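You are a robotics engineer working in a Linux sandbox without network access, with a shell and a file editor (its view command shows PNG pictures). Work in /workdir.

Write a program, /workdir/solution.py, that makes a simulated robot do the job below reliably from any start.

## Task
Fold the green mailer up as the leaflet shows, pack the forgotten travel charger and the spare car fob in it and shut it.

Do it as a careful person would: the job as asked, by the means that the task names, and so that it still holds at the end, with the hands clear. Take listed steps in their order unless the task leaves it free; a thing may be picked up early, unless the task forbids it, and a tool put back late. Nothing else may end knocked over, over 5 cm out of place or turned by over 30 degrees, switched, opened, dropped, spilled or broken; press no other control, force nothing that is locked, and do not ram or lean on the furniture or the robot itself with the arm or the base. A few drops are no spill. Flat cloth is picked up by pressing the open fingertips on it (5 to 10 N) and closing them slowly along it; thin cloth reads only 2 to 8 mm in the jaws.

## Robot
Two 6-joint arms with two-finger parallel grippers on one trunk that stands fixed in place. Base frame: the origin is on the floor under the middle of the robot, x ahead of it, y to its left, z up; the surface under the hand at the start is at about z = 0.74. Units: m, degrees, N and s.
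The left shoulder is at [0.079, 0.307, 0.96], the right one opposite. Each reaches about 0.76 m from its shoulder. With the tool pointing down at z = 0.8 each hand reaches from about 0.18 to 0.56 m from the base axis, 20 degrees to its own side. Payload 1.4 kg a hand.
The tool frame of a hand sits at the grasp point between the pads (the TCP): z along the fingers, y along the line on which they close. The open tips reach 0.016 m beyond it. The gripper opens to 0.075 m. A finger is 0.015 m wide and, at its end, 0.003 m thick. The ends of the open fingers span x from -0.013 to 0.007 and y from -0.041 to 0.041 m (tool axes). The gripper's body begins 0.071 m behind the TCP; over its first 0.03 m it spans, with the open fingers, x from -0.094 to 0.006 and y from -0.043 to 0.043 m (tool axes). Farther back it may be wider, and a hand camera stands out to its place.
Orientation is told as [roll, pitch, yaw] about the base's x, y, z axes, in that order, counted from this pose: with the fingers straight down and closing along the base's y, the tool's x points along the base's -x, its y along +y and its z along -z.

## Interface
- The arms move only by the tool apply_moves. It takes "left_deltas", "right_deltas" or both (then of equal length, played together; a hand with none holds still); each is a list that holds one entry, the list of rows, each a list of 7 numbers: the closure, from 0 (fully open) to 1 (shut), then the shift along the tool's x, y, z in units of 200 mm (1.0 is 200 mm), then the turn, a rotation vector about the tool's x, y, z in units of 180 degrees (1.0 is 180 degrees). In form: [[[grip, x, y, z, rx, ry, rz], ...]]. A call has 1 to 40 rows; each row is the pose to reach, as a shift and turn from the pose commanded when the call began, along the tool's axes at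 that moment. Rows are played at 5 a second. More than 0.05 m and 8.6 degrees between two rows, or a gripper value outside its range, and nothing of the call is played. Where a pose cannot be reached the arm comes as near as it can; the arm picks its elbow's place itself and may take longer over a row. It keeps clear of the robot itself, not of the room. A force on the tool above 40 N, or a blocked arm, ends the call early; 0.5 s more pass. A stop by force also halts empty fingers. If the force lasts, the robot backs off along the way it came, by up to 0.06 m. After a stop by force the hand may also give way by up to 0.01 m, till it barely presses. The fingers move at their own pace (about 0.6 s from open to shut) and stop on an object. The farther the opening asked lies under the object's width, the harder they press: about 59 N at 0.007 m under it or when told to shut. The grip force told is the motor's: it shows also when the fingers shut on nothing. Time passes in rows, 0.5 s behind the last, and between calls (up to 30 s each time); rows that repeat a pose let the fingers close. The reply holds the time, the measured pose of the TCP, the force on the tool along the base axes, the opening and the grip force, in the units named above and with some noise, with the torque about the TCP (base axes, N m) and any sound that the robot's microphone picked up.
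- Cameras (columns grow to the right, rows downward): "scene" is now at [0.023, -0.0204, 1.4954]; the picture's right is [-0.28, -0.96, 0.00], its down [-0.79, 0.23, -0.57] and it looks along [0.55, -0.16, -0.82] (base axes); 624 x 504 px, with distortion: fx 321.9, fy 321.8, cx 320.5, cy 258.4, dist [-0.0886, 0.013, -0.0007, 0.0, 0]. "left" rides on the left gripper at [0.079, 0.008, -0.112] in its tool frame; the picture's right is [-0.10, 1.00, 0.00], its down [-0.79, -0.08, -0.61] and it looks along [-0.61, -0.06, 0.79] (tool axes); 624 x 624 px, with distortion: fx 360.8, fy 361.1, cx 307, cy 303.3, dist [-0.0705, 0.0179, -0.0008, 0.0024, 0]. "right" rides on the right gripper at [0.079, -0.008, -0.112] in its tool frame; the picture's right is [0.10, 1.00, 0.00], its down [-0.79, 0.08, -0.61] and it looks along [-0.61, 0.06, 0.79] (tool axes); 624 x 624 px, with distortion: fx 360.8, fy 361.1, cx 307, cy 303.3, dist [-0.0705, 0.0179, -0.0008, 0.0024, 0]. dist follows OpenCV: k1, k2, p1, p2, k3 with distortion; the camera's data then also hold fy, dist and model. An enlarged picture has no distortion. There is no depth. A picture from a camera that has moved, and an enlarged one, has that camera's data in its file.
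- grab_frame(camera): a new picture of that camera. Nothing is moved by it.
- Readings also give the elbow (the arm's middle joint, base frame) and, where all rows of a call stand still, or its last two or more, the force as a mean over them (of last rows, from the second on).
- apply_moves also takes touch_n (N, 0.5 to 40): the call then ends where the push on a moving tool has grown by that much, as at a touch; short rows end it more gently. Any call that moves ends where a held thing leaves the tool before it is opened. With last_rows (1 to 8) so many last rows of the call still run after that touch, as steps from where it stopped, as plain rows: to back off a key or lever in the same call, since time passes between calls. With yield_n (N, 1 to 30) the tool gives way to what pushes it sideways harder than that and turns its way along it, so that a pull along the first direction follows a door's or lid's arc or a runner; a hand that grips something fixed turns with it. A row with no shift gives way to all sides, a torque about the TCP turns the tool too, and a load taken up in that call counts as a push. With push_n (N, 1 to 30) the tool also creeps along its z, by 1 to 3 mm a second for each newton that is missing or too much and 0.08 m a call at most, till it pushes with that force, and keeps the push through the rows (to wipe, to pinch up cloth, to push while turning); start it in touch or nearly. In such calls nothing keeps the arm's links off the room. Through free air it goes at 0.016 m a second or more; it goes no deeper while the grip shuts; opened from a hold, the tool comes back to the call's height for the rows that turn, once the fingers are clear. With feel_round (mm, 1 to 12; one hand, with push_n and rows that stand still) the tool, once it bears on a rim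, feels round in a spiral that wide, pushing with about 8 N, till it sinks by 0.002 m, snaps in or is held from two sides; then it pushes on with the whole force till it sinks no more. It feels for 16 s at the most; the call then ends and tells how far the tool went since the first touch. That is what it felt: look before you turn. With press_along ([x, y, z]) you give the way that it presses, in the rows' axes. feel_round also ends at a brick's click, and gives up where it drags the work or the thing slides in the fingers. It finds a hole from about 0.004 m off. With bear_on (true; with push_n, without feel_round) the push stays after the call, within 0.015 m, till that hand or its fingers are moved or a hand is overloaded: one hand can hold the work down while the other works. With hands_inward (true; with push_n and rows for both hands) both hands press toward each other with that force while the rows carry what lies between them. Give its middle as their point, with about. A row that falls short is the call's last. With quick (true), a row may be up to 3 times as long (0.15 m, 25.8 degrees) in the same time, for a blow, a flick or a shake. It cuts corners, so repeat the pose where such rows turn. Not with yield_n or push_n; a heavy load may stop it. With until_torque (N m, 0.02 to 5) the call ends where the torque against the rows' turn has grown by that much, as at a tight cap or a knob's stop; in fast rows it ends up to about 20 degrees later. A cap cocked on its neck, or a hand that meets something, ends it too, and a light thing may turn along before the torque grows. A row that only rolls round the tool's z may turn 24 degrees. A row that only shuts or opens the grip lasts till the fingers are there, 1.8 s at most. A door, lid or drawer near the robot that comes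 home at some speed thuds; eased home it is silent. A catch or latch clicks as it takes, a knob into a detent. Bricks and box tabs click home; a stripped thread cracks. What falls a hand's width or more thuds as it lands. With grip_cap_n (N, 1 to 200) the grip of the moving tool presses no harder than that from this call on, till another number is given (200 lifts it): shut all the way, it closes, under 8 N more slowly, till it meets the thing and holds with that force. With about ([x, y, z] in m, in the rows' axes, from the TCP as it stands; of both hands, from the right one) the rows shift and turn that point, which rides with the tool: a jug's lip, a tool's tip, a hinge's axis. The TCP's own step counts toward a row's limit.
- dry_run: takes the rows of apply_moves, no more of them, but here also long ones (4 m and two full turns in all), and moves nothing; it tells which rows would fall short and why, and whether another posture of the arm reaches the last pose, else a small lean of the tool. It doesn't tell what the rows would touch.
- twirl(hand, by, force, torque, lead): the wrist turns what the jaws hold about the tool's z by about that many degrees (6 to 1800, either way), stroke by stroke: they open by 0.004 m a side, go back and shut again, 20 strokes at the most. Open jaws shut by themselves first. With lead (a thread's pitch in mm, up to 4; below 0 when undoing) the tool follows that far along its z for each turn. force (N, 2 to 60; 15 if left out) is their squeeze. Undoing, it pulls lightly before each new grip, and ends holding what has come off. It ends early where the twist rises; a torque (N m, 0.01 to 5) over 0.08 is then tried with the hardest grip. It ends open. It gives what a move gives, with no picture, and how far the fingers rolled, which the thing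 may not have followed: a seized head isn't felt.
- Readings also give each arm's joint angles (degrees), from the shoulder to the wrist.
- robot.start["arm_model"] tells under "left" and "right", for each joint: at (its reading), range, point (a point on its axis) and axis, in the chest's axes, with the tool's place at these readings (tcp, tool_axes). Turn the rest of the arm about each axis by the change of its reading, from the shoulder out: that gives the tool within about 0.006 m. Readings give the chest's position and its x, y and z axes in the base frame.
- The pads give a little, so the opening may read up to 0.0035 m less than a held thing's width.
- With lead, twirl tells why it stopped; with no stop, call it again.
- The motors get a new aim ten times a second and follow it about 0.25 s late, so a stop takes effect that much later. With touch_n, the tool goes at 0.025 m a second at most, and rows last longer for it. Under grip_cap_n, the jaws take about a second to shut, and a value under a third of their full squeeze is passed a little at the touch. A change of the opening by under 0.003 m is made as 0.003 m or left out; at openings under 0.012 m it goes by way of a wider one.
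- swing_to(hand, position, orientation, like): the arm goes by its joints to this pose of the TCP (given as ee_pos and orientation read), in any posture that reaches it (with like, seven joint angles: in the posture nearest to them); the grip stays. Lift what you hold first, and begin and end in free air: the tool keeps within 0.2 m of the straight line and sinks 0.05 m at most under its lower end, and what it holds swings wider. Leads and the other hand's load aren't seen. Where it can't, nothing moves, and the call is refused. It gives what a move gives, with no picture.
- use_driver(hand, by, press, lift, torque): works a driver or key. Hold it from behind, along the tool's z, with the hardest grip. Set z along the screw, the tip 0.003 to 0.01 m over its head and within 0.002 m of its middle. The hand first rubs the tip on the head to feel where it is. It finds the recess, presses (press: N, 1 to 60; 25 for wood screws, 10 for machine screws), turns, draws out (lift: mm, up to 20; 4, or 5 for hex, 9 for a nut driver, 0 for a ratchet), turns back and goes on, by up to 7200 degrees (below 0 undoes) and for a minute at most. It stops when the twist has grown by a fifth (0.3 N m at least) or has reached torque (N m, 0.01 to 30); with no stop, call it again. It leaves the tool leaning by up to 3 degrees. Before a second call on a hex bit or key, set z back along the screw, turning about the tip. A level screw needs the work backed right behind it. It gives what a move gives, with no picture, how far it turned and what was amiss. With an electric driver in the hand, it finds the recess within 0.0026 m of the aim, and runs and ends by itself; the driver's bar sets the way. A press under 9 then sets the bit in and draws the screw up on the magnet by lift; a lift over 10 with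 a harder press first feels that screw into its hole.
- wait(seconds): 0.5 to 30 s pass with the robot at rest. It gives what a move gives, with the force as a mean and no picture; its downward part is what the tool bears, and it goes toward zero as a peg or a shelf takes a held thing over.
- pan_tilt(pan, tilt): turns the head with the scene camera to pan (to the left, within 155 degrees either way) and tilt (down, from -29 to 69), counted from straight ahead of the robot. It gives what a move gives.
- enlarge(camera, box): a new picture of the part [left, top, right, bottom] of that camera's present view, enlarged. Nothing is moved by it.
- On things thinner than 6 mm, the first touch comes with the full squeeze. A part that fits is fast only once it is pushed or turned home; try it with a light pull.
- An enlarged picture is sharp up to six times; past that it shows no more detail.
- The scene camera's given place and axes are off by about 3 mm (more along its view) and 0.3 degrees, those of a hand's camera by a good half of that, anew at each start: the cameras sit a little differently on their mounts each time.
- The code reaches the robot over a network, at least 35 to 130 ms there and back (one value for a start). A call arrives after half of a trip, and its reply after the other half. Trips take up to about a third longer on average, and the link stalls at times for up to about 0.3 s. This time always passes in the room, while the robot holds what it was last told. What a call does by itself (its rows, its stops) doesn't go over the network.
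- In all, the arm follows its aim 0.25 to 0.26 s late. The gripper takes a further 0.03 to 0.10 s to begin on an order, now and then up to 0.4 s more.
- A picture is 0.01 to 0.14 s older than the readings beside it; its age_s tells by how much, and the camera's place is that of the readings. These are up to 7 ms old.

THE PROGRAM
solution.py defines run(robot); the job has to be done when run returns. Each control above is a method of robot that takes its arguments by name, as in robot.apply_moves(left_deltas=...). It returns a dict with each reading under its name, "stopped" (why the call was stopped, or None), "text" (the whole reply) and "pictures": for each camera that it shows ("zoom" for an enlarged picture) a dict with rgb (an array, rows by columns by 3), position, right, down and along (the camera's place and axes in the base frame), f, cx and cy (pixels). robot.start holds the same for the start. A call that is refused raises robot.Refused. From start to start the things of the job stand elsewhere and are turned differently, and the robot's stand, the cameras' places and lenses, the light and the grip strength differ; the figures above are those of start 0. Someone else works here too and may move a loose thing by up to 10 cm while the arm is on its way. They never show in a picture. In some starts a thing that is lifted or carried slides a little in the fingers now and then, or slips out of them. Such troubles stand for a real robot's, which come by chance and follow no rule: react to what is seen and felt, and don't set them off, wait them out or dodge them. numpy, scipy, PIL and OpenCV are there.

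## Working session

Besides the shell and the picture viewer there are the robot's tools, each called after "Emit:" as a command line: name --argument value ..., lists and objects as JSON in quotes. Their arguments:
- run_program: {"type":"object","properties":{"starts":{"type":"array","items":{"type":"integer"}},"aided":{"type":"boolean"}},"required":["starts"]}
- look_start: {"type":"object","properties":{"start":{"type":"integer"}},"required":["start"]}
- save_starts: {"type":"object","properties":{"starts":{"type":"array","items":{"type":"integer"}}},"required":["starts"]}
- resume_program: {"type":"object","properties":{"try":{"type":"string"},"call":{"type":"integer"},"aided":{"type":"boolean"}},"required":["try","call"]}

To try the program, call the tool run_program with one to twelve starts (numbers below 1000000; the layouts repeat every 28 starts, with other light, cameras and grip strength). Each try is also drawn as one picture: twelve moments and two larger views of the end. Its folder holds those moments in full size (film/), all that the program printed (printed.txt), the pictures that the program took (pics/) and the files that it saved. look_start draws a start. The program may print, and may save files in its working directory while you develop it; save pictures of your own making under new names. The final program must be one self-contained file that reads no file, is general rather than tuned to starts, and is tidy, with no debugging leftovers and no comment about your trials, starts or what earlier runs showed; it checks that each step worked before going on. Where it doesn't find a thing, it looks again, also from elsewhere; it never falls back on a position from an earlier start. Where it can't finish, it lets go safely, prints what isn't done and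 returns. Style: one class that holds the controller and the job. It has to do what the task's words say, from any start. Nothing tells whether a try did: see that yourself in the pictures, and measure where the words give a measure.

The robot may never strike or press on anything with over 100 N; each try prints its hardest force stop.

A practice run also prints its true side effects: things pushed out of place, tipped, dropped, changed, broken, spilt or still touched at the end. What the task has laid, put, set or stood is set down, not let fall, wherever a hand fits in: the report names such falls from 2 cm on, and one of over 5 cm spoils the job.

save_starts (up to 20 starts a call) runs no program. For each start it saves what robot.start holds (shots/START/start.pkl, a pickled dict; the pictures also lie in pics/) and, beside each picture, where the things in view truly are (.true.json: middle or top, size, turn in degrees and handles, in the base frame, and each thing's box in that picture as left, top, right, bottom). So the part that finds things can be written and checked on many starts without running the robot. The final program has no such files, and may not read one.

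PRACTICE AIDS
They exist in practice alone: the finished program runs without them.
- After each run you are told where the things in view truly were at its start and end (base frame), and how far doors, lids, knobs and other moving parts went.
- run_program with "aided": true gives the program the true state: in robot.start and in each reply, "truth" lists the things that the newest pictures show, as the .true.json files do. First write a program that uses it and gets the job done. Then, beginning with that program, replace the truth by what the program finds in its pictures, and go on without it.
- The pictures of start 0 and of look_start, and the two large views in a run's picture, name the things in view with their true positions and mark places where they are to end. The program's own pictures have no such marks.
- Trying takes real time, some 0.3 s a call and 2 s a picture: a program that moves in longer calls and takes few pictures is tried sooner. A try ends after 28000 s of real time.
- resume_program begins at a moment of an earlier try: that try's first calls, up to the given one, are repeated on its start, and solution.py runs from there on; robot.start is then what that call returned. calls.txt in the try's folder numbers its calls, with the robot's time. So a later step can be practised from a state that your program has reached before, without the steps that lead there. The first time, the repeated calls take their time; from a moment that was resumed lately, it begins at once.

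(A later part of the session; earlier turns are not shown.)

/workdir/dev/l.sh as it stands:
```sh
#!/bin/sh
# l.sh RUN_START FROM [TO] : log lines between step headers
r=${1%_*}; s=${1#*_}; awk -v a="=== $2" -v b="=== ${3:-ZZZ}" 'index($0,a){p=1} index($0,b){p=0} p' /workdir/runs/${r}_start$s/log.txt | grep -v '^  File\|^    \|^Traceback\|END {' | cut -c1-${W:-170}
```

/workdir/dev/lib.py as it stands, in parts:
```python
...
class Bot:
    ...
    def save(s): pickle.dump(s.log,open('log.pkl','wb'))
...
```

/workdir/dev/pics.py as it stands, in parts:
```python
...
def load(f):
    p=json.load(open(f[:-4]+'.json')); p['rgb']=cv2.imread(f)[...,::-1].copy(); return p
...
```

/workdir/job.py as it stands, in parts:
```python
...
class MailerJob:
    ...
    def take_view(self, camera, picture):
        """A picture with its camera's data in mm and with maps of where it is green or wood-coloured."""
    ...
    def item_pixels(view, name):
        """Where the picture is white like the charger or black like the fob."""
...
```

```bash
cd /workdir && cat src/d_track.py src/f_job.py
```

```text
    # ------------------------------------------------------------------ keeping track

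    def glances(self):
        """Yields the usual view of the table, and then views with the head and the hands elsewhere."""
        yield self.grab()
        for pan, way in ((0, REST._replace(at=vec(300, 290, 290))), (30, REST), (-30, REST)):
            self.move(dict.fromkeys(HANDS, [way]), 230, AHEAD)
            self.call("pan_tilt", pan=pan, tilt=HEAD_TILT)
            view = self.grab()
            try:
                yield view
            finally:
                self.call("pan_tilt", pan=0, tilt=HEAD_TILT)

    def survey(self):
        """Finds the flat mailer and the free room on the table, and chooses where to fold."""
        self.rest()
        self.call("pan_tilt", pan=0, tilt=HEAD_TILT)
        self.mailer = next(filter(None, map(self.find_blank, self.glances())), None)
        if self.mailer is None:
            raise RuntimeError("no flat green mailer is to be seen")
        self.overview = self.grab()
        self.look()
        self.read_table(self.overview)
        self.lid_hand = "right" if abs(wrap(self.mailer["yaw"])) > 90 else "left"
        self.goal = {"x": np.clip(self.front_edge + 80, 397, 420), "y": 40 * SIDE[self.lid_hand],
                     "yaw": -90 - 90 * SIDE[self.lid_hand]}

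    def relocate(self):
        """Searches the whole picture for a mailer that may have moved far."""
        view = self.grab()
        for span in (130, 40):
            self.mailer = self.scan(view, self.mailer, {
                key: (self.mailer[key] - span * scale, self.mailer[key] + span * scale)
                for key, scale in (("x", 1), ("y", 1), ("yaw", 0.35))})

    def look(self, ranges=None):
        """Brings the mailer's state up to date. `ranges` names the creases that have been worked on."""
        ranges = {name: span for name, span in (ranges or {}).items() if name not in self.fixed}
        for again in (False, True):
            if again:
                self.relocate()
            corners = np.vstack(self.outlines(self.mailer))
            view = self.enlarge(np.vstack([corners + (35, 35, 20), corners - (35, 35, 0)]))
            loose = [name for name in CREASES if name not in self.fixed]
            state = {**self.mailer, **{name: 0.0 for name in loose if abs(self.mailer[name]) < 5}}
            spread = {"x": 10, "y": 10, "yaw": 3}
            spread.update({name: 2.5 if state[name] == 0 else 6 for name in loose})
            spread.update(dict.fromkeys(ranges, 8))
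            state = self.scan(view, state, ranges)
            state = self.refine(view, state, spread)[0]
            state = self.scan(view, state, ranges)
            state, _, support = self.refine(view, state, spread)
            plain = (self.silhouette(view, state) > 0) & ~self.label_pixels(view, state)
            wood_share = cv2.morphologyEx(view["warm"], cv2.MORPH_OPEN, np.ones((7, 7)))[plain].mean()
            if wood_share < 0.08 and sum(support.values()) > 25:
                self.mailer = state
                return
        raise RuntimeError("the mailer does not look as it should")

    def look_from_side(self, hand):
        """Reads the angles of the lid and the tuck flap with a hand's camera, as the head sees the flap badly."""
        self.move({hand: [SIDE_VIEW] * 2})
        view = self.hand_view(hand)
        self.stand_by(hand)
        state = self.scan(view, {**self.mailer, **dict.fromkeys(CAMERA_SHIFT + CAMERA_TURN, 0.0)}, {"tuck": (20, 120)})
        state = self.refine(view, state, {**dict.fromkeys(CAMERA_SHIFT, 4), **dict.fromkeys(CAMERA_TURN, 1),
                                          "lid": 5, "tuck": 10})[0]
        self.mailer.update(lid=state["lid"] + 1, tuck=state["tuck"])

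    def apart(self, frame):
        """How far the mailer is from a frame, and how far it is turned from it."""
        return (np.hypot(frame["x"] - self.mailer["x"], frame["y"] - self.mailer["y"]),
                abs(wrap(frame["yaw"] - self.mailer["yaw"])))

    def near_goal(self, distance, angle):
        return all(np.less(self.apart(self.goal), (distance, angle)))

    def toward_goal(self, share):
        """The mailer's state a share of the way to its goal."""
        way = {key: self.goal[key] - self.mailer[key] for key in ("x", "y", "yaw")}
        way["yaw"] = wrap(way["yaw"])
        return {**self.mailer, **{key: self.mailer[key] + share * part for key, part in way.items()}}

    def find_item(self, name):
        """Looks for an item on the table: its place as a frame with u along its length."""
        self.rest()
        for view in self.glances():
            for middle in self.item_candidates(view, name)[:4]:
                close = self.enlarge(middle + 70 * np.array([U, V, -U, -V]), view)
                frame, match = self.fit_item(close, name, {"x": middle[0], "y": middle[1], "yaw": 0})
                if match > 0.75:
                    return frame
        raise RuntimeError(f"the {name} is not to be seen")

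    # ------------------------------------------------------------------ handling the items

    def clearance(self):
        """How far each cell of the table is from where the mailer and the hands still have to go."""
        xs, ys = self.cells[..., 0] - self.goal["x"], np.abs(self.cells[..., 1])
        needed = np.hypot(xs, ys) < 130
        if len(self.rolled) < 2:
            needed = (np.hypot(xs, (ys - 20).clip(0)) < 245) | ((np.abs(xs - 30) < 80) & (ys < 410))
        needed = needed.astype(np.uint8)
        for share in np.linspace(0, 1, 9):
            for outline in self.outlines(self.toward_goal(share)):
                cv2.fillPoly(needed, [((outline - self.cells[0, 0])[:, 1::-1] / 4).astype(np.int32)], 1)
        return 4 * cv2.distanceTransform(1 - needed, cv2.DIST_L2, 5)

    @staticmethod
    def hover(way):
        return shifted(backed(way, 30), 0, 0, 75)

    def can_go(self, hand, path):
        """Whether the arm gets through waypoints of the frame AHEAD without meeting the robot itself."""
        if min(self.plan(hand, way)[1] for way in path) < 5:
            return False
        poses = [(*self.forward(hand, self.plan(hand, way)[0])[:2], way.gap) for way in path]
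        return "fall short" not in self.call("dry_run", **self.deltas({hand: poses}, len(poses)))["text"]

    def grasp(self, hand, frame, lean=30, skew=0):
        """The waypoint in an item's frame at which a hand can take it by its long sides, or None."""
        def lens(grip):
            way = self.placed(hand, grip, frame)
            return way.at + way.axes @ (79, 0, -128)

        grips = [Way(7 * UP, tool(camera, lean), OPEN) for camera in (skew, skew + 180)]
        for grip in sorted(grips, key=lambda grip: np.linalg.norm((lens(grip) - SHOULDER)[:2])):
            way = self.placed(hand, grip, frame)
            if lens(grip)[1] > 185 and self.can_go(hand, [self.hover(way), way, shifted(way, -8, -12, -3)]):
                return grip
        return None

    def is_gone(self, view, name, frame):
        """Whether bare table shows where an item's top should be."""
        top = ITEMS[name] * np.array([(u, v, 1) for u in np.linspace(-0.4, 0.4, 9) for v in np.linspace(-0.3, 0.3, 5)])
        pixels = self.project(view, top @ spin(UP, frame["yaw"]).T + (frame["x"], frame["y"], TABLE))
        return self.sample(view["warm"], pixels).mean() > 0.3

    def take(self, hand, name, frame, grip):
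        """Aims at an item with the hand's camera and grips it. Returns the waypoint of the grip."""
        self.move({hand: [self.hover(self.placed(hand, grip, frame))] * 3}, 230, AHEAD)
        frame, match = self.fit_item(self.hand_view(hand), name, frame, 8)
        way = self.placed(hand, grip, frame)
        if match > 0.65:
            self.move({hand: [shifted(backed(way, 20), 0, 0, 20)] * 2}, 130, AHEAD)
        if match <= 0.65 or self.is_gone(self.hand_view(hand), name, frame):
            raise RuntimeError(f"the {name} is no longer where it was seen")
        self.move({hand: [backed(way, 20), way]}, 100, AHEAD)
        if self.where(hand, frame=AHEAD).at[2] > way.at[2] + 7:
            raise RuntimeError(f"the fingers did not get down beside the {name}")
        way = way._replace(gap=0)
        self.move({hand: [way]}, frame=AHEAD, squeeze=ITEM_GRIP)
        if min(abs(self.width(hand) + 1 - side) for side in ITEMS[name][:2] if side < 60) > 5:
            raise RuntimeError(f"the jaws did not shut on the {name}'s sides")
        self.loads[hand] = way
        return way

    def set_down(self, hand, way, frame):
        """Lowers the held item till it bears on what is under it, and lets go."""
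        self.move({hand: [way._replace(force=-2 * UP)] * 2}, 60, frame, squeeze=ITEM_GRIP)
        way = way._replace(gap=self.width(hand) + 11)
        self.move({hand: [way] * 3 + [shifted(way, 0, -5, 105)]}, 130, frame, squeeze=ITEM_GRIP)
        del self.loads[hand]

    def park(self, name, frame):
        """Carries an item low over the table to the nearest spot that is out of the way and easy to reach."""
        hands = sorted(HANDS, key=lambda hand: SIDE[hand] * (frame["y"] + 60))
        choices = ((hand, lean, skew) for hand in hands for skew in (0, -15, 15, -30, 30, -45, 45)
                   for lean in (30, 45, 10) if self.grasp(hand, frame, lean, skew))
        hand, lean, skew = next(choices, (None, 0, 0))
        if hand is None:
            raise RuntimeError(f"the {name} is out of reach")
        spots = self.cells[::3, ::3][(np.minimum(self.clearance() - 62, self.room - 55) > 0)[::3, ::3]]
        outward = spots[:, :2] - (SHOULDER[1], -SIDE[hand] * SHOULDER[0])
        distance = np.linalg.norm(outward, axis=1)
        cost = np.hypot(spots[:, 0] - frame["x"], spots[:, 1] - frame["y"]) + np.abs(distance - 400).clip(70)
        cost[(distance > 540) | (distance < 300) | (SIDE[hand] * spots[:, 1] > -150)] = np.inf
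        places = ({"x": spots[k, 0], "y": spots[k, 1], "yaw": bearing(outward[k])}
                  for k in np.argsort(cost)[:60] if np.isfinite(cost[k]))
        place = next((place for place in places if self.grasp(hand, place) and self.grasp(hand, place, lean)), None)
        if place is None:
            raise RuntimeError(f"there is no free spot for the {name}")
        source = self.take(hand, name, frame, self.grasp(hand, frame, lean, skew))
        target = self.placed(hand, self.grasp(hand, place, lean), place)._replace(gap=0)
        self.move({hand: [shifted(source, 0, 0, 16), shifted(target, 0, 0, 16)]}, 150, AHEAD, squeeze=ITEM_GRIP)
        self.set_down(hand, target, AHEAD)

    def make_handy(self, name):
        """Sees to it that an item lies out of the way and easy to take. Returns the hand for it and its frame."""
        for _ in range(3):
            frame = self.find_item(name)
            hand = "left" if frame["y"] > 0 else "right"
            cell = (vec(frame["y"], frame["x"]) - self.cells[0, 0, 1::-1]) / 4
            if self.sample(self.clearance(), cell[None], 99)[0] > 45 and self.grasp(hand, frame):
                return hand, frame
            self.park(name, frame)
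        raise RuntimeError(f"the {name} does not stay out of the way")

    def pack(self, name):
        """Sets an item on the box's floor, the charger to the left and the fob to the right."""
        self.release()
        if self.is_packed(name):
            return
        hand, frame = self.make_handy(name)
        source = self.take(hand, name, frame, self.grasp(hand, frame))
        place = Way(vec(31 * SIDE[hand] * (1 if name == "fob" else -1), 4, 10), tool(-90, 30))
        lifted, beside = shifted(source, 0, 0, 16), self.placed(hand, place._replace(at=vec(240, -25, 25)))
        aside = shifted(lifted, max(beside.at[0] - lifted.at[0], 0), 0, 0)
        self.move({hand: [lifted, aside, beside]}, 170, AHEAD, squeeze=ITEM_GRIP)
        self.look()
        self.move({hand: [place._replace(at=vec(160, -12, 25)), place._replace(at=vec(145, -8, 96)),
                          shifted(place, 0, -10, 86), shifted(place, 0, 0, 25)]}, 150, squeeze=ITEM_GRIP)
        self.set_down(hand, place, None)
        self.stand_by(hand)
        self.look()
        if not self.is_packed(name):
            raise RuntimeError(f"the {name} is not to be seen in the box")

    def is_packed(self, name):
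        """Whether the item shows on the box's floor."""
        axes, origin = self.panel_frames(self.mailer)["base"]
        floor = np.array([(u, v, 15) for u in range(-78, 79, 3) for v in range(-22, 50, 3)]) @ axes.T + origin
        view = self.enlarge(floor)
        pixels = self.project(view, floor)
        brightness = (self.sample(view["rgb"], pixels) / view["wood"]).max(axis=1)
        alike = (brightness > 0.6 if name == "charger" else brightness < 0.45) & (self.sample(view["green"], pixels) < 0.5)
        return 9 * alike.sum() > 0.36 * ITEMS[name][0] * ITEMS[name][1]

    # ------------------------------------------------------------------ the job

    def steps(self):
        """The job's steps, each as: what it is, the action (given the number of tries so far), the creases
        that it moves with the ranges to search for them, and the test of its result."""
        def at_least(name, angle):
            return lambda: self.mailer[name] > angle

        first, second = self.lid_hand, OTHER[self.lid_hand]
        yield Step("learn where the hands truly are", lambda _: self.calibrate(FIRST_SIGHTS))
        for name in ITEMS:
            yield Step(f"clear the {name} out of the way", lambda _, name=name: self.make_handy(name), tries=6)
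        yield Step("turn the flat mailer sideways", lambda _: self.drag(), {}, lambda: self.near_goal(12, 4.5), 10)
        yield Step("learn where the hands are over it", lambda _: self.calibrate(SECOND_SIGHTS))
        yield Step("kink the front wall", lambda tries: self.pry(second, 116, 23 + 2 * tries),
                   {"front": (0, 30)}, at_least("front", 6.5), 5)
        yield Step("kink the tuck flap", lambda tries: self.pry(first, 296, 25 + 2 * tries),
                   {"tuck": (0, 30)}, at_least("tuck", 6.5), 5)
        yield Step("raise the back wall", lambda _: self.raise_back_wall(), {"back": (0, 100)}, at_least("back", 66))
        yield Step("raise the front wall", lambda _: self.raise_front_wall(),
                   {"front": (0, 100)}, at_least("front", 74))
        self.goal = dict(AHEAD, x=397)
        yield Step("turn the mailer to the front", lambda _: self.turn_round(), {"back": (55, 95)},
                   lambda: self.near_goal(25, 8))
        for hand, wall in ((second, "front"), (first, "front"), (first, "back"), (second, "back")):
            ear = f"{hand} {wall} ear"
            yield Step(f"fold in the {ear}", lambda tries, hand=hand, wall=wall: self.fold_ear(hand, wall, 6 * tries),
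                       {ear: (0, 130)}, at_least(ear, 82))
        self.goal = dict(AHEAD, x=388)
        for hand in (second, first):
            self.clicks = 0
            yield Step(f"roll in the {hand} side", lambda _, hand=hand: self.roll_side(hand),
                       {f"{hand} outer": (0, 92)}, lambda hand=hand: hand in self.rolled, 4)
        for name in ITEMS:
            yield Step(f"pack the {name}", lambda _, name=name: self.pack(name), tries=5)
        for hand in HANDS:
            yield Step(f"bend the {hand} wing", lambda tries, hand=hand: self.bend_wing(hand, 5 * tries),
                       {f"{hand} wing": (0, 130)}, at_least(f"{hand} wing", 87))
        yield Step("bend the tuck flap", lambda _: self.kink_tuck("left"))
        self.fixed.update(("front", "back", "left wing", "right wing"))
        self.mailer.update(front=89.0, back=90.0)
        yield Step("shut the lid", lambda _: self.work_on_lid("left"), {"lid": (0, 94), "tuck": (30, 110)},
                   at_least("lid", 86), 12)

    def attempt(self, step):
        """Does a step till it is seen to have worked, or as often as it may be tried."""
        for tries in range(step.tries):
            try:
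                step.action(tries)
                self.look(step.ranges)
                acted = True
            except RuntimeError as trouble:
                print(f"{step.what}: {trouble}")
                self.withdraw()
                self.look(step.ranges)
                acted = False
            if step.test() if step.test else acted:
                return
        raise RuntimeError("it did not work in several tries")

    def run(self):
        doing = "find the mailer"
        try:
            self.survey()
            for step in self.steps():
                doing = step.what
                self.attempt(step)
            self.rest()
            print("The mailer is folded, packed and shut.")
        except RuntimeError as trouble:
            print(f"Not done: {doing} and all after it ({trouble}).")
            self.withdraw()


def run(robot):
    MailerJob(robot).run()
```

```bash
cd /workdir && cat src/c_eyes.py; ls runs/060_start207 runs/060_start207/pics | head -60; W=170 dev/l.sh 060_207 "clear the charger" | head -40
```

```text
    # ------------------------------------------------------------------ pictures

    def take_view(self, camera, picture):
        """A picture with its camera's data in mm and with maps of where it is green or wood-coloured."""
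        rgb = cv2.GaussianBlur(picture["rgb"].astype(np.float32), (0, 0), 0.7) + 4
        red, green, blue = rgb[..., 0], rgb[..., 1], rgb[..., 2]
        rival = np.maximum(red, 0.95 * blue)
        view = {
            "rgb": rgb,
            "place": 1000 * vec(*picture["position"]),
            "axes": np.array([picture["right"], picture["down"], picture["along"]], float),
            "focal": vec(picture["f"], picture.get("fy", picture["f"])),
            "centre": vec(picture["cx"], picture["cy"]),
            "dist": vec(*picture.get("dist", [0] * 5)),
            "green": np.clip(((green - rival) / (green + rival) - 0.02) / 0.13, 0, 1),
        }
        if camera != "scene" or camera not in self.wood:
            grid = np.array([(x, y, TABLE) for x in range(340, 640, 10) for y in range(-450, 450, 10)])
            pixels = self.project(view, grid)
            colours = self.sample(rgb, pixels)[self.sample(view["green"], pixels, 1) < 0.3]
            if len(colours) > 50:
                bright = colours[:, 0] > 0.6 * np.percentile(colours[:, 0], 80)
                self.wood[camera] = np.median(colours[bright], axis=0)
        wood = view["wood"] = self.wood.get(camera, np.median(rgb, axis=(0, 1)))
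        warmth = (red - blue) / (red + blue) > 0.5 * (wood[0] - wood[2]) / (wood[0] + wood[2])
        view["warm"] = (warmth & (red > 0.45 * wood[0]) & (view["green"] < 0.5)).astype(np.float32)
        return view

    def grab(self, camera="scene"):
        return self.take_view(camera, self.call("grab_frame", camera=camera)["pictures"][camera])

    def enlarge(self, points, view=None):
        """An enlarged part of the scene camera's view that holds these points."""
        view = view or self.overview
        pixels = self.project(view, points)
        size = vec(*view["green"].shape[::-1])
        half = size / 2 * np.clip((np.ptp(pixels, axis=0) / size).max(), 0.17, 1)
        middle = np.clip((pixels.min(axis=0) + pixels.max(axis=0)) / 2, half, size - half)
        box = [int(edge) for edge in (*(middle - half), *(middle + half))]
        return self.take_view("scene", self.call("enlarge", camera="scene", box=box)["pictures"]["zoom"])

    @staticmethod
    def project(view, points):
        """The pixels at which points of the base frame show."""
        local = (points - view["place"]) @ view["axes"].T
        flat = np.clip(local[..., :2] / np.maximum(local[..., 2:], 1.0), -2, 2)
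        x, y = flat[..., 0], flat[..., 1]
        k1, k2, p1, p2, k3 = view["dist"]
        r2 = np.minimum(x * x + y * y, 2.5)
        scale = 1 + r2 * (k1 + r2 * (k2 + r2 * k3))
        bent = np.stack([x * scale + 2 * p1 * x * y + p2 * (r2 + 2 * x * x),
                         y * scale + p1 * (r2 + 2 * y * y) + 2 * p2 * x * y], axis=-1)
        return view["centre"] + view["focal"] * bent

    @staticmethod
    def sample(image, pixels, outside=0.0):
        def read(plane):
            return map_coordinates(plane, [pixels[..., 1], pixels[..., 0]], order=1, cval=outside)

        if image.ndim == 2:
            return read(image)
        return np.stack([read(image[..., k]) for k in range(3)], axis=-1)

    @staticmethod
    def adjusted(view, state):
        """The view with its camera shifted and turned as the state says."""
        if CAMERA_SHIFT[0] not in state:
            return view
        return dict(view, place=view["place"] + [state[key] for key in CAMERA_SHIFT],
                    axes=spin([state[key] for key in CAMERA_TURN]).T @ view["axes"])

    # ------------------------------------------------------------------ seeing the mailer

    @staticmethod
    def edge_marks():
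        """Points along every panel's outline: panel, place, outward direction and whether it is cut."""
        marks = []
        for index, (name, (_, crease, away, outline)) in enumerate(PANELS.items()):
            creases = [panel[1:3] for panel in PANELS.values() if panel[0] == name]
            creases += [(crease, away)] * (crease is not None)
            for start, end in zip(outline, np.roll(outline, -1, axis=0)):
                outward = np.cross(unit(end - start), UP)
                cut = not any(abs((start - point) @ way) + abs((end - point) @ way) < 1
                              for point, way in creases)
                count = max(1, int(np.linalg.norm(end - start) / 5))
                for share in (np.arange(count) + 0.5) / count:
                    point = start + share * (end - start)
                    if not (name == "front" and cut and abs(point[0]) < 13):
                        marks.append((index, point, outward, cut))
        return tuple(np.array(column) for column in zip(*marks))

    @staticmethod
    def panel_frames(state):
        """Each panel's turn and origin in the base frame."""
        frames = {"base": (spin(UP, state["yaw"]), vec(state["x"], state["y"], TABLE + CARD / 2))}
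        for name in CREASES:
            parent, crease, away, _ = PANELS[name]
            fold = spin((away[1], -away[0], 0), state[name])
            axes, origin = frames[parent]
            frames[name] = (axes @ fold, axes @ (crease - fold @ crease) + origin)
        return frames

    def outlines(self, state):
        return [PANELS[name][3] @ axes.T + origin
                for name, (axes, origin) in self.panel_frames(state).items()]

    def telling_marks(self, state, eye):
        """The marks at which the green should be seen to end, their places on the panels' faces,
        and which of them are cut edges that show in front of other panels."""
        panel, point, outward, cut = self.marks
        frames = list(self.panel_frames(state).values())
        axes = np.array([frame[0] for frame in frames])[panel]
        places = np.einsum("nij,nj->ni", axes, point) + np.array([frame[1] for frame in frames])[panel]
        sight = np.einsum("nji,nj->ni", axes, unit(eye - places))
        along = np.cross(UP, outward)
        across = unit(np.cross(along, sight))
        across *= np.sign(np.sum(across * outward, axis=1))[:, None]
        beside = places + 1.6 * np.einsum("nij,nj->ni", axes, across)
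        distance = np.linalg.norm(beside - eye, axis=1)
        covered, hidden = np.zeros((2, len(panel)), bool)
        for (turn, origin), (*_, outline) in zip(frames, PANELS.values()):
            start, rays = (eye - origin) @ turn, unit(beside - eye) @ turn
            reach = -start[2] / np.where(np.abs(rays[:, 2]) < 1e-6, 1e-6, rays[:, 2])
            normals = np.cross(np.roll(outline, -1, axis=0) - outline, UP)
            hit = ((start + reach[:, None] * rays) @ normals.T <= np.sum(outline * normals, axis=1)).all(1)
            covered |= hit
            hidden |= hit & (reach < distance)
        inset = cut & covered & ~hidden & (np.sum(sight * outward, axis=1) > 0.4)
        face = np.where(cut[:, None], UP * np.sign(sight[:, 2:]), across) * CARD / 2
        chosen = np.flatnonzero(~covered | inset)
        return chosen, (point + face)[chosen], across[chosen], inset[chosen]

    def mark_pixels(self, view, state, chosen, points):
        frames = list(self.panel_frames(state).values())
        panel = self.marks[0][chosen]
        axes = np.array([frame[0] for frame in frames])[panel]
        origins = np.array([frame[1] for frame in frames])[panel]
        return self.project(self.adjusted(view, state), np.einsum("nij,nj->ni", axes, points) + origins)

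    def silhouette(self, view, state):
        mask = np.zeros(view["green"].shape, np.uint8)
        for outline in self.outlines(state):
            rim = np.linspace(outline, np.roll(outline, -1, axis=0), 3, endpoint=False)
            pixels = self.project(self.adjusted(view, state), rim.transpose(1, 0, 2).reshape(-1, 3))
            cv2.fillPoly(mask, [np.round(8 * pixels).astype(np.int32)], 1, shift=3)
        return mask

    def label_pixels(self, view, state):
        """Where the white label on the lid's outside shows."""
        axes, origin = self.panel_frames(state)["lid"]
        label, mask = LABEL @ axes.T + origin, np.zeros(view["green"].shape, np.uint8)
        if (label[0] - view["place"]) @ axes[:, 2] > 0:
            cv2.fillConvexPoly(mask, np.round(8 * self.project(view, label)).astype(np.int32), 1, shift=3)
        return mask > 0

    def likeness(self, view, state, with_edges):
        """How much of the picture's green the mailer explains in this state, less the wood it covers."""
        if "evidence" not in view:
            view["evidence"] = 1.15 * view["green"] - 0.85 * view["warm"] - 0.15
        score = float(view["evidence"][self.silhouette(view, state) > 0].sum())
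        label = self.label_pixels(view, state)
        score += float(np.sum(2 * (view["rgb"][label][:, 2] > 0.9 * view["wood"][2]) - 2 * view["green"][label]))
        if with_edges:
            chosen, points, across, inset = self.telling_marks(state, view["place"])
            pixels = self.mark_pixels(view, state, chosen[inset], (points + across)[inset])
            pixels_per_mm = view["focal"][0] / (view["place"][2] - TABLE)
            score += 30 * pixels_per_mm ** 2 * (0.2 - self.sample(view["evidence"], pixels)).clip(-0.3).sum()
        return score

    def scan(self, view, state, ranges):
        """Tries each named value through its range in turn and keeps what looks most alike."""
        state = dict(state)
        for _ in range(2 if len(ranges) > 1 else 1):
            for key, (low, high) in ranges.items():
                values = np.linspace(low, high, 41)
                scores = [self.likeness(view, {**state, key: value}, key in CREASES) for value in values]
                state[key] = values[np.argmax(scores - 1e-3 * np.abs(values - state[key]))]
        return state

    def find_edges(self, view, state, reach):
        """Looks to both sides of each telling mark for the place where the green ends."""
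        chosen, points, across, _ = self.telling_marks(state, self.adjusted(view, state)["place"])
        pixels = self.mark_pixels(view, state, chosen, points)
        along = np.cross(UP, self.marks[2][chosen])
        tangent = unit(self.mark_pixels(view, state, chosen, points + along) - pixels)
        normal = tangent[:, ::-1] * (1, -1)
        outward = self.mark_pixels(view, state, chosen, points + across) - pixels
        normal *= np.sign(np.sum(normal * outward, axis=1))[:, None]
        steps = np.arange(-reach - 3, reach + 3.1, 0.5)
        line = pixels[:, None] + steps[:, None] * normal[:, None]
        green, warm = self.sample(view["green"], line, np.nan), self.sample(view["warm"], line)
        drop = np.nan_to_num(green[:, 3:-9] - green[:, 9:-3]) * (warm[:, 8:-4] + warm[:, 11:-1] > 0.5)
        steps = steps[6:-6]
        best = np.argmax(drop * np.exp(-0.5 * (steps / reach) ** 2), axis=1)
        weight = drop.clip(0) * (np.abs(steps - steps[best, None]) < 2.6)
        offset = weight @ steps / (weight.sum(axis=1) + 1e-9)
        found = drop[np.arange(len(best)), best] > 0.5
        return chosen[found], points[found], (pixels + offset[:, None] * normal)[found], normal[found]

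    def refine(self, view, state, spread):
        """Fits the values named in `spread` to the picture's edges. Returns the state, its covariance
        and the number of matched marks on each panel."""
        keys, sigma = list(spread), vec(*spread.values())
        start = vec(*(state[key] for key in keys))
        change = np.zeros(len(keys))
        for reach in (14, 14, 8, 8, 5, 3, 3):
            state = {**state, **dict(zip(keys, start + change))}
            chosen, points, edges, normal = self.find_edges(view, state, reach)

            def misses(trial):
                return np.sum((edges - self.mark_pixels(view, trial, chosen, points)) * normal, axis=1)

            miss = misses(state)
            slopes = np.array([(miss - misses({**state, key: state[key] + 0.1})) / 0.1 for key in keys]).T
            step = np.zeros(len(keys))
            for _ in range(4):
                weight = 0.25 / (1 + ((miss - slopes @ step) / (reach / 4)) ** 2)
                covariance = np.linalg.inv(slopes.T * weight @ slopes + np.diag(sigma ** -2))
                step = covariance @ (slopes.T * weight @ miss - change / sigma ** 2)
            change += step
        matched = self.marks[0][chosen[np.abs(miss - slopes @ step) < 1.5]]
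        support = dict(zip(PANELS, np.bincount(matched, minlength=len(PANELS))))
        return {**state, **dict(zip(keys, start + change))}, covariance, support

    # ------------------------------------------------------------------ seeing the table

    def table_map(self, view, image, height):
        """An image as seen from above at a height over the table, 4 mm to a cell."""
        return self.sample(image, self.project(view, self.cells + height * UP))

    def find_blank(self, view):
        """A rough state of the flat mailer from the largest green patch on the table, or None."""
        green = (self.table_map(view, view["green"], CARD) > 0.5).astype(np.uint8)
        green = cv2.morphologyEx(green, cv2.MORPH_CLOSE, np.ones((3, 3)))
        count, labels, stats, _ = cv2.connectedComponentsWithStats(green)
        if count < 2 or stats[1:, 4].max() * 16 < 50000:
            return None
        middle = self.cells[labels == 1 + np.argmax(stats[1:, 4])].mean(axis=0)
        flat = dict.fromkeys(CREASES, 0.0)
        trials = [dict(flat, yaw=yaw, **dict(zip("xy", middle - 49 * heading(yaw + 90))))
                  for yaw in range(-180, 180, 5)]
        state = max(trials, key=lambda trial: self.likeness(view, trial, False))
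        return self.scan(view, state, {key: (state[key] - span, state[key] + span)
                                       for key, span in (("x", 50), ("y", 50), ("yaw", 15))})

    def read_table(self, view):
        """Notes how far each cell is from anything but bare table or mailer, the table's front edge
        and the foot of whatever stands at the back."""
        colour = self.table_map(view, view["rgb"], 0) / view["wood"]
        tint = np.log((colour[..., 2] + 1e-3) / (colour[..., 0] + 1e-3))
        bare = (-0.25 < tint) & (tint < 0.13) & (colour[..., 0] > 0.62)
        mailer = cv2.dilate(self.table_map(view, self.silhouette(view, self.mailer), 0), np.ones((7, 7))) > 0
        pictures = (self.table_map(view, view["green"], 0) > 0.5) & ~mailer
        other = cv2.morphologyEx((~bare & ~mailer).astype(np.uint8), cv2.MORPH_OPEN, np.ones((3, 3)))
        other |= cv2.dilate(cv2.erode(pictures.astype(np.uint8), np.ones((3, 3))), np.ones((19, 19))) & ~mailer
        _, labels, stats, _ = cv2.connectedComponentsWithStats(other)
        other[stats[labels, 4] * 16 < 9000] = 0
        self.room = 4 * cv2.distanceTransform(1 - other, cv2.DIST_L2, 5)
        xs, middle = self.cells[:, 0, 0], other[:, np.abs(self.cells[0, :, 1]) < 360].mean(axis=1)
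        self.front_edge = xs[(xs < 400) & (middle > 0.4)].max(initial=xs[0])
        self.back_limit = xs[(xs > 560) & (middle > 0.12)].min(initial=xs[-1])

    @staticmethod
    def item_pixels(view, name):
        """Where the picture is white like the charger or black like the fob."""
        colour = view["rgb"] / view["wood"]
        if name == "charger":
            wood_tint = np.log(view["wood"][0] / view["wood"][2])
            mask = (np.log(colour[..., 2] / colour[..., 0]) > 0.42 * wood_tint) & (colour[..., 2] > 0.9)
        else:
            mask = colour[..., :2].max(axis=-1) < 0.5
        return (mask & (view["green"] < 0.5)).astype(np.float32)

    def item_candidates(self, view, name):
        """Middles of the patches that have the item's colour and about its size, the likeliest first."""
        length, width, height = ITEMS[name]
        mask = (self.table_map(view, self.item_pixels(view, name), height / 2) > 0.5).astype(np.uint8)
        mask = cv2.morphologyEx(cv2.morphologyEx(mask, cv2.MORPH_CLOSE, np.ones((2, 2))),
                                cv2.MORPH_OPEN, np.ones((4, 4)))
        ground = self.table_map(view, np.maximum(view["warm"], view["green"]), height / 2)
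        count, labels, stats, _ = cv2.connectedComponentsWithStats(mask)
        found = []
        for label in range(1, count):
            size = stats[label, 4] * 16 / (length * width)
            patch = (labels == label).astype(np.uint8)
            ring = cv2.dilate(patch, np.ones((11, 11))) > cv2.dilate(patch, np.ones((5, 5)))
            middle = self.cells[patch > 0].mean(axis=0)
            within_reach = np.hypot(middle[0] - SHOULDER[1], abs(middle[1]) - SHOULDER[0]) < 720
            if 0.4 < size < 2.2 and ground[ring].mean() > 0.65 and self.room[ring].max() > 0 and within_reach:
                found.append((abs(np.log(size / 1.2)) - ground[ring].mean(), *middle))
        return [vec(*entry[1:]) for entry in sorted(found)]

    def fit_item(self, view, name, frame, turn=90):
        """Fits the item's block to the picture near a frame: its frame and how well it matches (0 to 1).
        Its top has to show in the item's colour; its sides, which lie in the shade, may."""
        length, width, height = ITEMS[name]
        top = np.array([(a * (length / 2 - 1 - c), b * (width / 2 - 5 + c), height - 1)
                        for a in (-1, 1) for b in (-1, 1) for c in (0, 4)])
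        block = np.vstack([top, top * (1.04, 1.04, 0)])

        def cover(points, pose):
            mask = np.zeros(view["green"].shape, np.uint8)
            pixels = self.project(view, points @ spin(UP, pose[2]).T + (pose[0], pose[1], TABLE))
            return cv2.fillConvexPoly(mask, cv2.convexHull(np.round(8 * pixels).astype(np.int32)), 1, shift=3) > 0

        def match(pose):
            face = cover(top, pose)
            return np.count_nonzero(face & seen) / max(np.count_nonzero(face | (seen & ~cover(block, pose))), 1)

        pose = vec(frame["x"], frame["y"], frame["yaw"])
        near = cover(np.array([62 * heading(angle) + 10 * UP for angle in range(0, 360, 20)]), pose)
        seen = cv2.morphologyEx(self.item_pixels(view, name), cv2.MORPH_CLOSE, np.ones((7, 7))) * near
        seen = cv2.morphologyEx(seen, cv2.MORPH_OPEN, np.ones((7, 7))) > 0
        for spans in ((18, 18, turn), (6, 6, turn), (3, 3, 8)):
            for axis, span in enumerate(spans):
                pose = max(pose + np.outer(np.linspace(-span, span, 25), np.eye(3)[axis]), key=match)
        return dict(zip(("x", "y", "yaw"), pose)), match(pose)
runs/060_start207:
calls.txt
film
film.png
log.txt
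meta.pkl
pics
printed.txt
solution.py
state_30.pkl
state_6.pkl

runs/060_start207/pics:
000_left.json
000_left.png
000_right.json
000_right.png
000_scene.json
000_scene.png
004_scene.json
004_scene.png
005_scene.json
005_scene.png
006_zoom.json
006_zoom.png
009_left.json
009_left.png
010_right.json
010_right.png
014_left.json
014_left.png
015_right.json
015_right.png
019_left.json
019_left.png
021_right.json
021_right.png
025_left.json
025_left.png
026_right.json
026_right.png
029_left.json
029_left.png
030_right.json
030_right.png
034_zoom.json
034_zoom.png
035_zoom.json
035_zoom.png
038_scene.json
038_scene.png
039_zoom.json
039_zoom.png
043_scene.json
043_scene.png
044_zoom.json
044_zoom.png
049_scene.json
049_scene.png
050_zoom.json
[30 t32] === clear the charger out of the way (wall 99)
[32 t35]  l[490,290,200] e[-1,0,0] F[-2,-2,-1] r[490,290,200] e[0,0,-1] F[-1,1,-2] | 
[34 t35] item charger [404.2 249.5 -21.8] err [-1.8 -2.5  0.2] 0.45
[36 t37]  l[300,290,290] e[1,-1,0] F[2,0,2] r[300,290,290] e[1,1,-2] F[0,0,-1] | 
[39 t38] item charger [404.1 249.2 -21.8] err [-1.9 -2.8  0.2] 0.70
[42 t42]  l[490,290,200] e[-1,-2,-2] F[0,0,0] r[490,290,200] e[-2,-1,0] F[-1,2,0] | 
[45 t43] item charger [403.7 251.4 -23.8] err [-2.3 -0.6 -1.8] 0.45
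[48 t46]  l[490,290,200] e[-1,-2,-2] F[0,0,0] r[490,290,200] e[-3,-1,0] F[0,0,0] | 
[51 t48] item charger [403.3 247.1 -22.5] err [-2.7 -4.9 -0.5] 0.46
[52 t48] item charger [ 727.8 -247.   -91.3] err [ 321.8 -499.   -69.3] 0.29
[53 t50] WITHDRAW
RuntimeError: the charger is not to be seen
[64 t56] LOOK(0.3s) x439(+0.2) y-160(+0.5) yaw-8(-0.0) 
[66 t58]  l[490,290,200] e[0,0,0] F[0,0,-1] r[490,290,200] e[-1,0,0] F[0,1,0] | 
[68 t58] item charger [404.1 249.1 -22.5] err [-1.9 -2.9 -0.5] 0.46
[70 t60]  l[300,290,290] e[-1,2,-2] F[-1,1,-2] r[300,290,290] e[0,0,0] F[-1,1,-2] | 
[73 t61] item charger [404.  249.3 -21.8] err [-2.  -2.7  0.2] 0.69
[76 t64]  l[490,290,200] e[-1,1,1] F[-2,-1,-2] r[490,290,200] e[-2,-1,-2] F[-1,1,0] | 
[79 t66] item charger [403.8 251.9 -22.5] err [-2.2 -0.1 -0.5] 0.44
[82 t69]  l[490,290,200] e[-1,1,1] F[-2,0,0] r[490,290,200] e[-2,-1,-2] F[0,0,-1] | 
[85 t70] item charger [403.  247.  -22.5] err [-3.  -5.  -0.5] 0.48
[86 t72] WITHDRAW
RuntimeError: the charger is not to be seen
[97 t79] LOOK(0.3s) x439(+0.4) y-160(+0.5) yaw-8(-0.0) 
[99 t80]  l[490,290,200] e[0,1,1] F[1,0,1] r[490,290,200] e[0,0,0] F[-1,0,0] | 
[101 t80] item charger [404.3 249.6 -22.5] err [-1.7 -2.4 -0.5] 0.47
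[103 t82]  l[300,290,290] e[-1,-1,-2] F[-1,1,-2] r[300,290,290] e[1,0,-2] F[-1,0,-2] | 
[106 t84] item charger [404.2 249.1 -22.5] err [-1.8 -2.9 -0.5] 0.74
[109 t87]  l[490,290,200] e[0,1,-1] F[-2,-1,-2] r[490,290,200] e[-2,-1,1] F[-2,1,-1] | 
[112 t88] item charger [403.8 251.6 -21.8] err [-2.2 -0.4  0.2] 0.45
[115 t91]  l[490,290,200] e[0,1,-1] F[1,0,-1] r[490,290,200] e[-2,0,1] F[-1,1,0] | 
[118 t93] item charger [403.4 247.2 -21.8] err [-2.6 -4.8  0.2] 0.47
[119 t95] WITHDRAW
RuntimeError: the charger is not to be seen
[130 t101] LOOK(0.2s) x439(+0.3) y-160(+0.4) yaw-8(-0.0) 
[132 t103]  l[490,290,200] e[0,1,-2] F[1,0,0] r[490,290,200] e[-1,0,2] F[0,0,1] | 
[134 t103] item charger [404.1 249.4 -21.2] err [-1.9 -2.6  0.8] 0.48
[136 t105]  l[300,290,290] e[-1,2,-2] F[-1,0,-1] r[300,290,290] e[0,1,-2] F[0,0,-1] | 
[139 t106] item charger [404.1 249.6 -22.5] err [-1.9 -2.4 -0.5] 0.74
[142 t109]  l[490,290,200] e[-3,2,-1] F[-1,0,-1] r[490,290,200] e[-2,0,-1] F[-2,0,0] | 
```

```bash
cd /workdir && python3 - <<'X'
from PIL import Image
ims=[Image.open(f'runs/060_start207/pics/{n}.png').convert('RGB') for n in ('005_scene','035_zoom','039_zoom','044_zoom')]
W=Image.new('RGB',(1248,1008))
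for i,im in enumerate(ims): W.paste(im,((i%2)*624,(i//2)*504))
W.save('tmp/a.png')
X
cat dev/relook.py | head -40; ls dev
```

```text
"""relook.py RUN_START[:n,n] ... [-v] : repeats look() offline on saved pictures; with :n draws overlays (red estimate, blue truth)"""
import sys; sys.path[:0]=['/workdir','/workdir/dev']
from job import *; from pics import *
import pickle
def short(n): return ''.join(w[0] for w in n.split()).upper()
class J(MailerJob):
    def __init__(s): s.marks=s.edge_marks()
    def enlarge(s,*a): s.view=s.take_view('scene',load(s.pic)); return s.view
    def relocate(s): pass
def looks(r):
    d=rundir(r); P=picmap(d)
    for m in pickle.load(open(d+'/meta.pkl','rb')):
        if m['n'] in P: yield m,P[m['n']]
def relook(j,m,pic):
    j.pic=pic; j.wood=dict(m['wood']); j.mailer=dict(m['before']); j.fixed=m['fixed']
    try: j.look(m['ranges']); return True
    except RuntimeError: return False
def draw(j,states):
    im=cv2.resize(cv2.imread(j.pic),None,fx=2,fy=2)
    for st,c in states:
        for o in j.outlines(st): cv2.polylines(im,[np.round(8*(2*j.project(j.view,o)+.5)).astype('i4')],True,c,1,cv2.LINE_AA,3)
    return im
if __name__=='__main__':
    j=J(); ims=[]; lab=[]; lim=float(os.environ.get('LIM',4.5))
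    for a in sys.argv[1:]:
        r,_,ns=a.partition(':'); ns=[int(n) for n in ns.split(',') if n]
        for m,pic in looks(r):
            if ns and m['n'] not in ns: continue
            ok=relook(j,m,pic); e=j.mailer; t={**e,**m['truth']}
            bad=[f'{short(k)}{e[k]:.0f}({e[k]-t[k]:+.0f})' for k in CREASES if k not in j.fixed and abs(e[k]-t[k])>lim]
            if bad or ns or not ok or max(abs(e['x']-t['x']),abs(e['y']-t['y']))>9: print(r,m['n'],'' if ok else 'FAILED','dx%.0f dy%.0f'%(e['x']-t['x'],e['y']-t['y']),*bad,'|',*map(short,m['ranges'] or []))
            if ns: ims.append(draw(j,[(e,(0,0,255)),({**t,'x':e['x'],'y':e['y'],'yaw':e['yaw']},(255,0,0))])); lab.append(f'{r}:{m["n"]}')
    if ims: montage(ims,min(len(ims),3 if len(ims)>4 else 2),520 if len(ims)>4 else 780,lab)
__pycache__
blank.py
cal26.pkl
cal4.pkl
dry.pkl
ed.py
exp.py
fake.py
kin.py
l.sh
lib.py
m.py
model.py
mont.py
pics.py
prim.py
reach.py
relook.py
sidefit.py
tk.py
wrap.py
x_inject.py
x_probe.py
x_side.py
```

View /workdir/tmp/a.png

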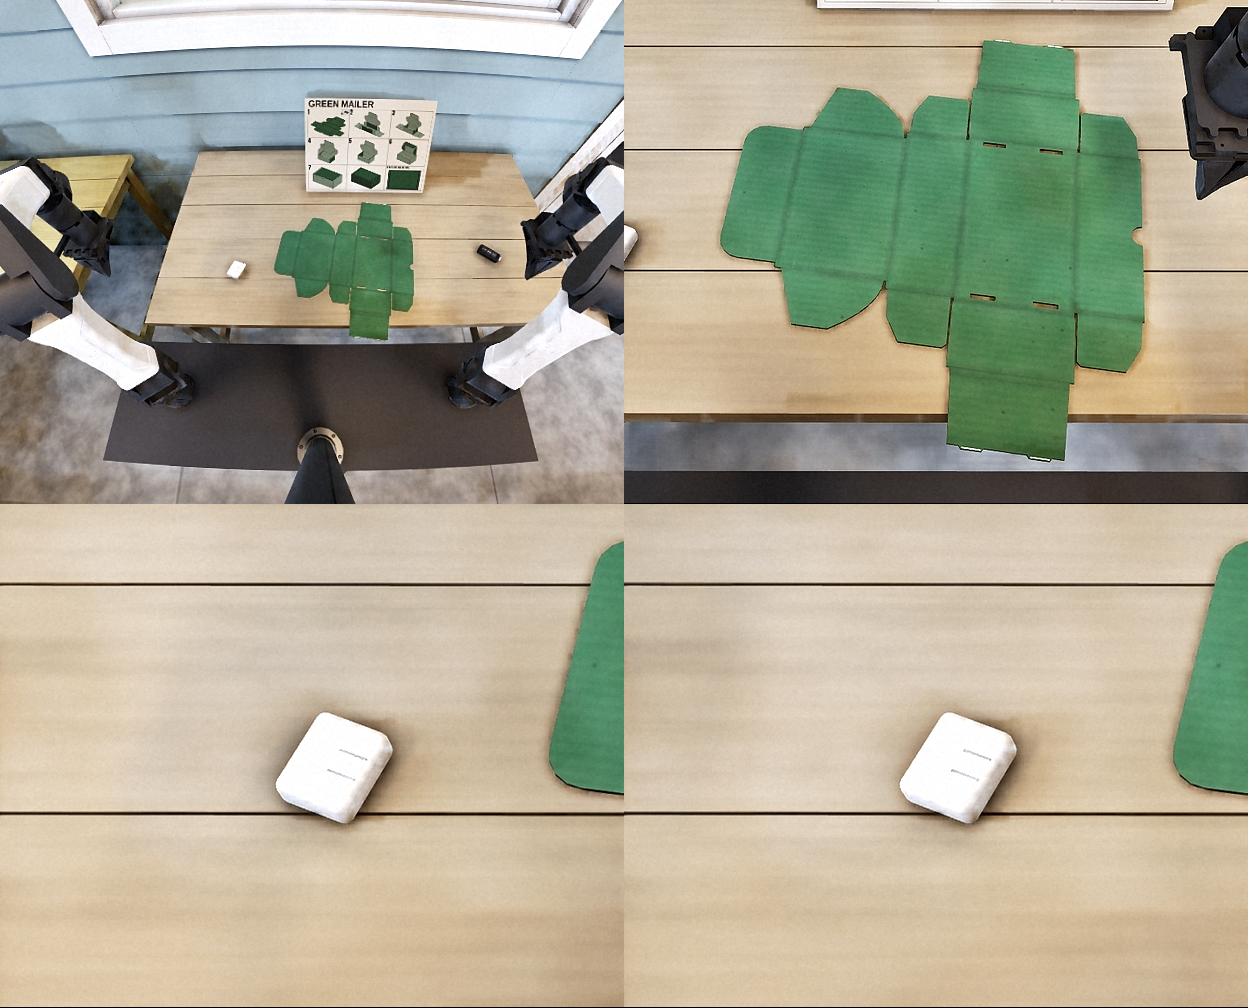

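```bash
cd /workdir && cat dev/pics.py; ls shots | tr '\n' ' '; ls tmp/*.py | tr '\n' ' '; python3 - <<'X'
import sys; sys.path[:0]=['/workdir','/workdir/dev']
from job import *; from pics import *
class J(MailerJob):
    def __init__(s): s.wood={}
j=J()
j.take_view('scene',load('runs/060_start207/pics/004_scene.png'))
print(j.wood)
v=j.take_view('scene',load('runs/060_start207/pics/035_zoom.png'))
m=j.item_pixels(v,'charger')
c=v['rgb']/v['wood']; t=np.log(c[...,2]/c[...,0])/np.log(v['wood'][0]/v['wood'][2])
cv2.imwrite('tmp/a.png',np.vstack([np.hstack([cv2.imread('runs/060_start207/pics/035_zoom.png'),np.dstack([m*255]*3)]),np.hstack([np.dstack([t.clip(0,1)*255]*3),np.dstack([(c[...,2]-0.8).clip(0,1)*255]*3)])]))
X
```

```text
import glob,json,cv2,numpy as np,os
def rundir(r): r=r.split('_'); return glob.glob(f'/workdir/runs/{r[0]}_start{r[1]}')[0]
def picmap(d):
    calls=[int(l.split()[0]) for l in open(d+'/calls.txt') if l.split()[3].strip(':,') in('grab_frame','enlarge')]
    fs=[f for f in sorted(glob.glob(d+'/pics/*.png'),key=lambda f:int(os.path.basename(f).split('_')[0])) if not os.path.basename(f).startswith('000')]
    return dict(zip(calls[::-1],fs[::-1]))
def load(f):
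    p=json.load(open(f[:-4]+'.json')); p['rgb']=cv2.imread(f)[...,::-1].copy(); return p
def montage(ims,cols,W,labels=None):
    out=[]
    for n,i in enumerate(ims):
        i=(255*(i/255.)**.8).astype('u1'); h=int(W*504/624); k=min(W/i.shape[1],h/i.shape[0]); i=cv2.resize(i,None,fx=k,fy=k,interpolation=cv2.INTER_AREA)
        o=np.zeros((h+1,W+1,3),'u1'); o[:i.shape[0],:i.shape[1]]=i[:h+1,:W+1]
        if labels: cv2.putText(o,labels[n],(3,18),0,.6,(0,0,255),2)
        out.append(o)
    while len(out)%cols: out.append(0*out[0])
    cv2.imwrite('/workdir/tmp/a.png',np.vstack([np.hstack(out[i:i+cols]) for i in range(0,len(out),cols)]))
0 1 10 11 12 13 14 15 16 17 18 19 2 20 21 22 23 24 25 26 27 3 4 5 6 7 8 9 tmp/c1.py tmp/c2.py tmp/chk.py tmp/chk2.py tmp/d1.py tmp/farreach.py tmp/farreach2.py tmp/geo.py tmp/i1.py tmp/i2.py tmp/lean.py tmp/m1.py tmp/mont.py tmp/packed.py tmp/qs.py tmp/qs2.py tmp/r1.py tmp/sprung.py tmp/t1.py tmp/t2.py tmp/t3.py tmp/t4.py tmp/t5.py tmp/t6.py tmp/t7.py tmp/w1.py tmp/w2.py tmp/w3.py tmp/w4.py tmp/w5.py tmp/w6.py tmp/w7.py tmp/w8.py {'scene': array([195.35289, 175.7322 , 150.32639], dtype=float32)}[ WARN:0@0.845] global loadsave.cpp:1063 imwrite_ Unsupported depth image for selected encoder is fallbacked to CV_8U.
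```

Emit:
save_starts --starts '[300,301,302,303,304,305,306,307,308,309,310,311,312,313,314,315,316,317,318,319]'

```text
shots/300: start.pkl, pics/000_scene.true.json, pics/000_right.true.json, pics/000_left.true.json
shots/301: start.pkl, pics/000_scene.true.json, pics/000_right.true.json, pics/000_left.true.json
shots/302: start.pkl, pics/000_scene.true.json, pics/000_right.true.json, pics/000_left.true.json
shots/303: start.pkl, pics/000_scene.true.json, pics/000_right.true.json, pics/000_left.true.json
shots/304: start.pkl, pics/000_scene.true.json, pics/000_right.true.json, pics/000_left.true.json
shots/305: start.pkl, pics/000_scene.true.json, pics/000_right.true.json, pics/000_left.true.json
shots/306: start.pkl, pics/000_scene.true.json, pics/000_right.true.json, pics/000_left.true.json
shots/307: start.pkl, pics/000_scene.true.json, pics/000_right.true.json, pics/000_left.true.json
shots/308: start.pkl, pics/000_scene.true.json, pics/000_right.true.json, pics/000_left.true.json
shots/309: start.pkl, pics/000_scene.true.json, pics/000_right.true.json, pics/000_left.true.json
shots/310: start.pkl, pics/000_scene.true.json, pics/000_right.true.json, pics/000_left.true.json
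shots/311: start.pkl, pics/000_scene.true.json, pics/000_right.true.json, pics/000_left.true.json
shots/312: start.pkl, pics/000_scene.true.json, pics/000_right.true.json, pics/000_left.true.json
shots/313: start.pkl, pics/000_scene.true.json, pics/000_right.true.json, pics/000_left.true.json
shots/314: start.pkl, pics/000_scene.true.json, pics/000_right.true.json, pics/000_left.true.json
shots/315: start.pkl, pics/000_scene.true.json, pics/000_right.true.json, pics/000_left.true.json
shots/316: start.pkl, pics/000_scene.true.json, pics/000_right.true.json, pics/000_left.true.json
shots/317: start.pkl, pics/000_scene.true.json, pics/000_right.true.json, pics/000_left.true.json
shots/318: start.pkl, pics/000_scene.true.json, pics/000_right.true.json, pics/000_left.true.json
shots/319: start.pkl, pics/000_scene.true.json, pics/000_right.true.json, pics/000_left.true.json
```

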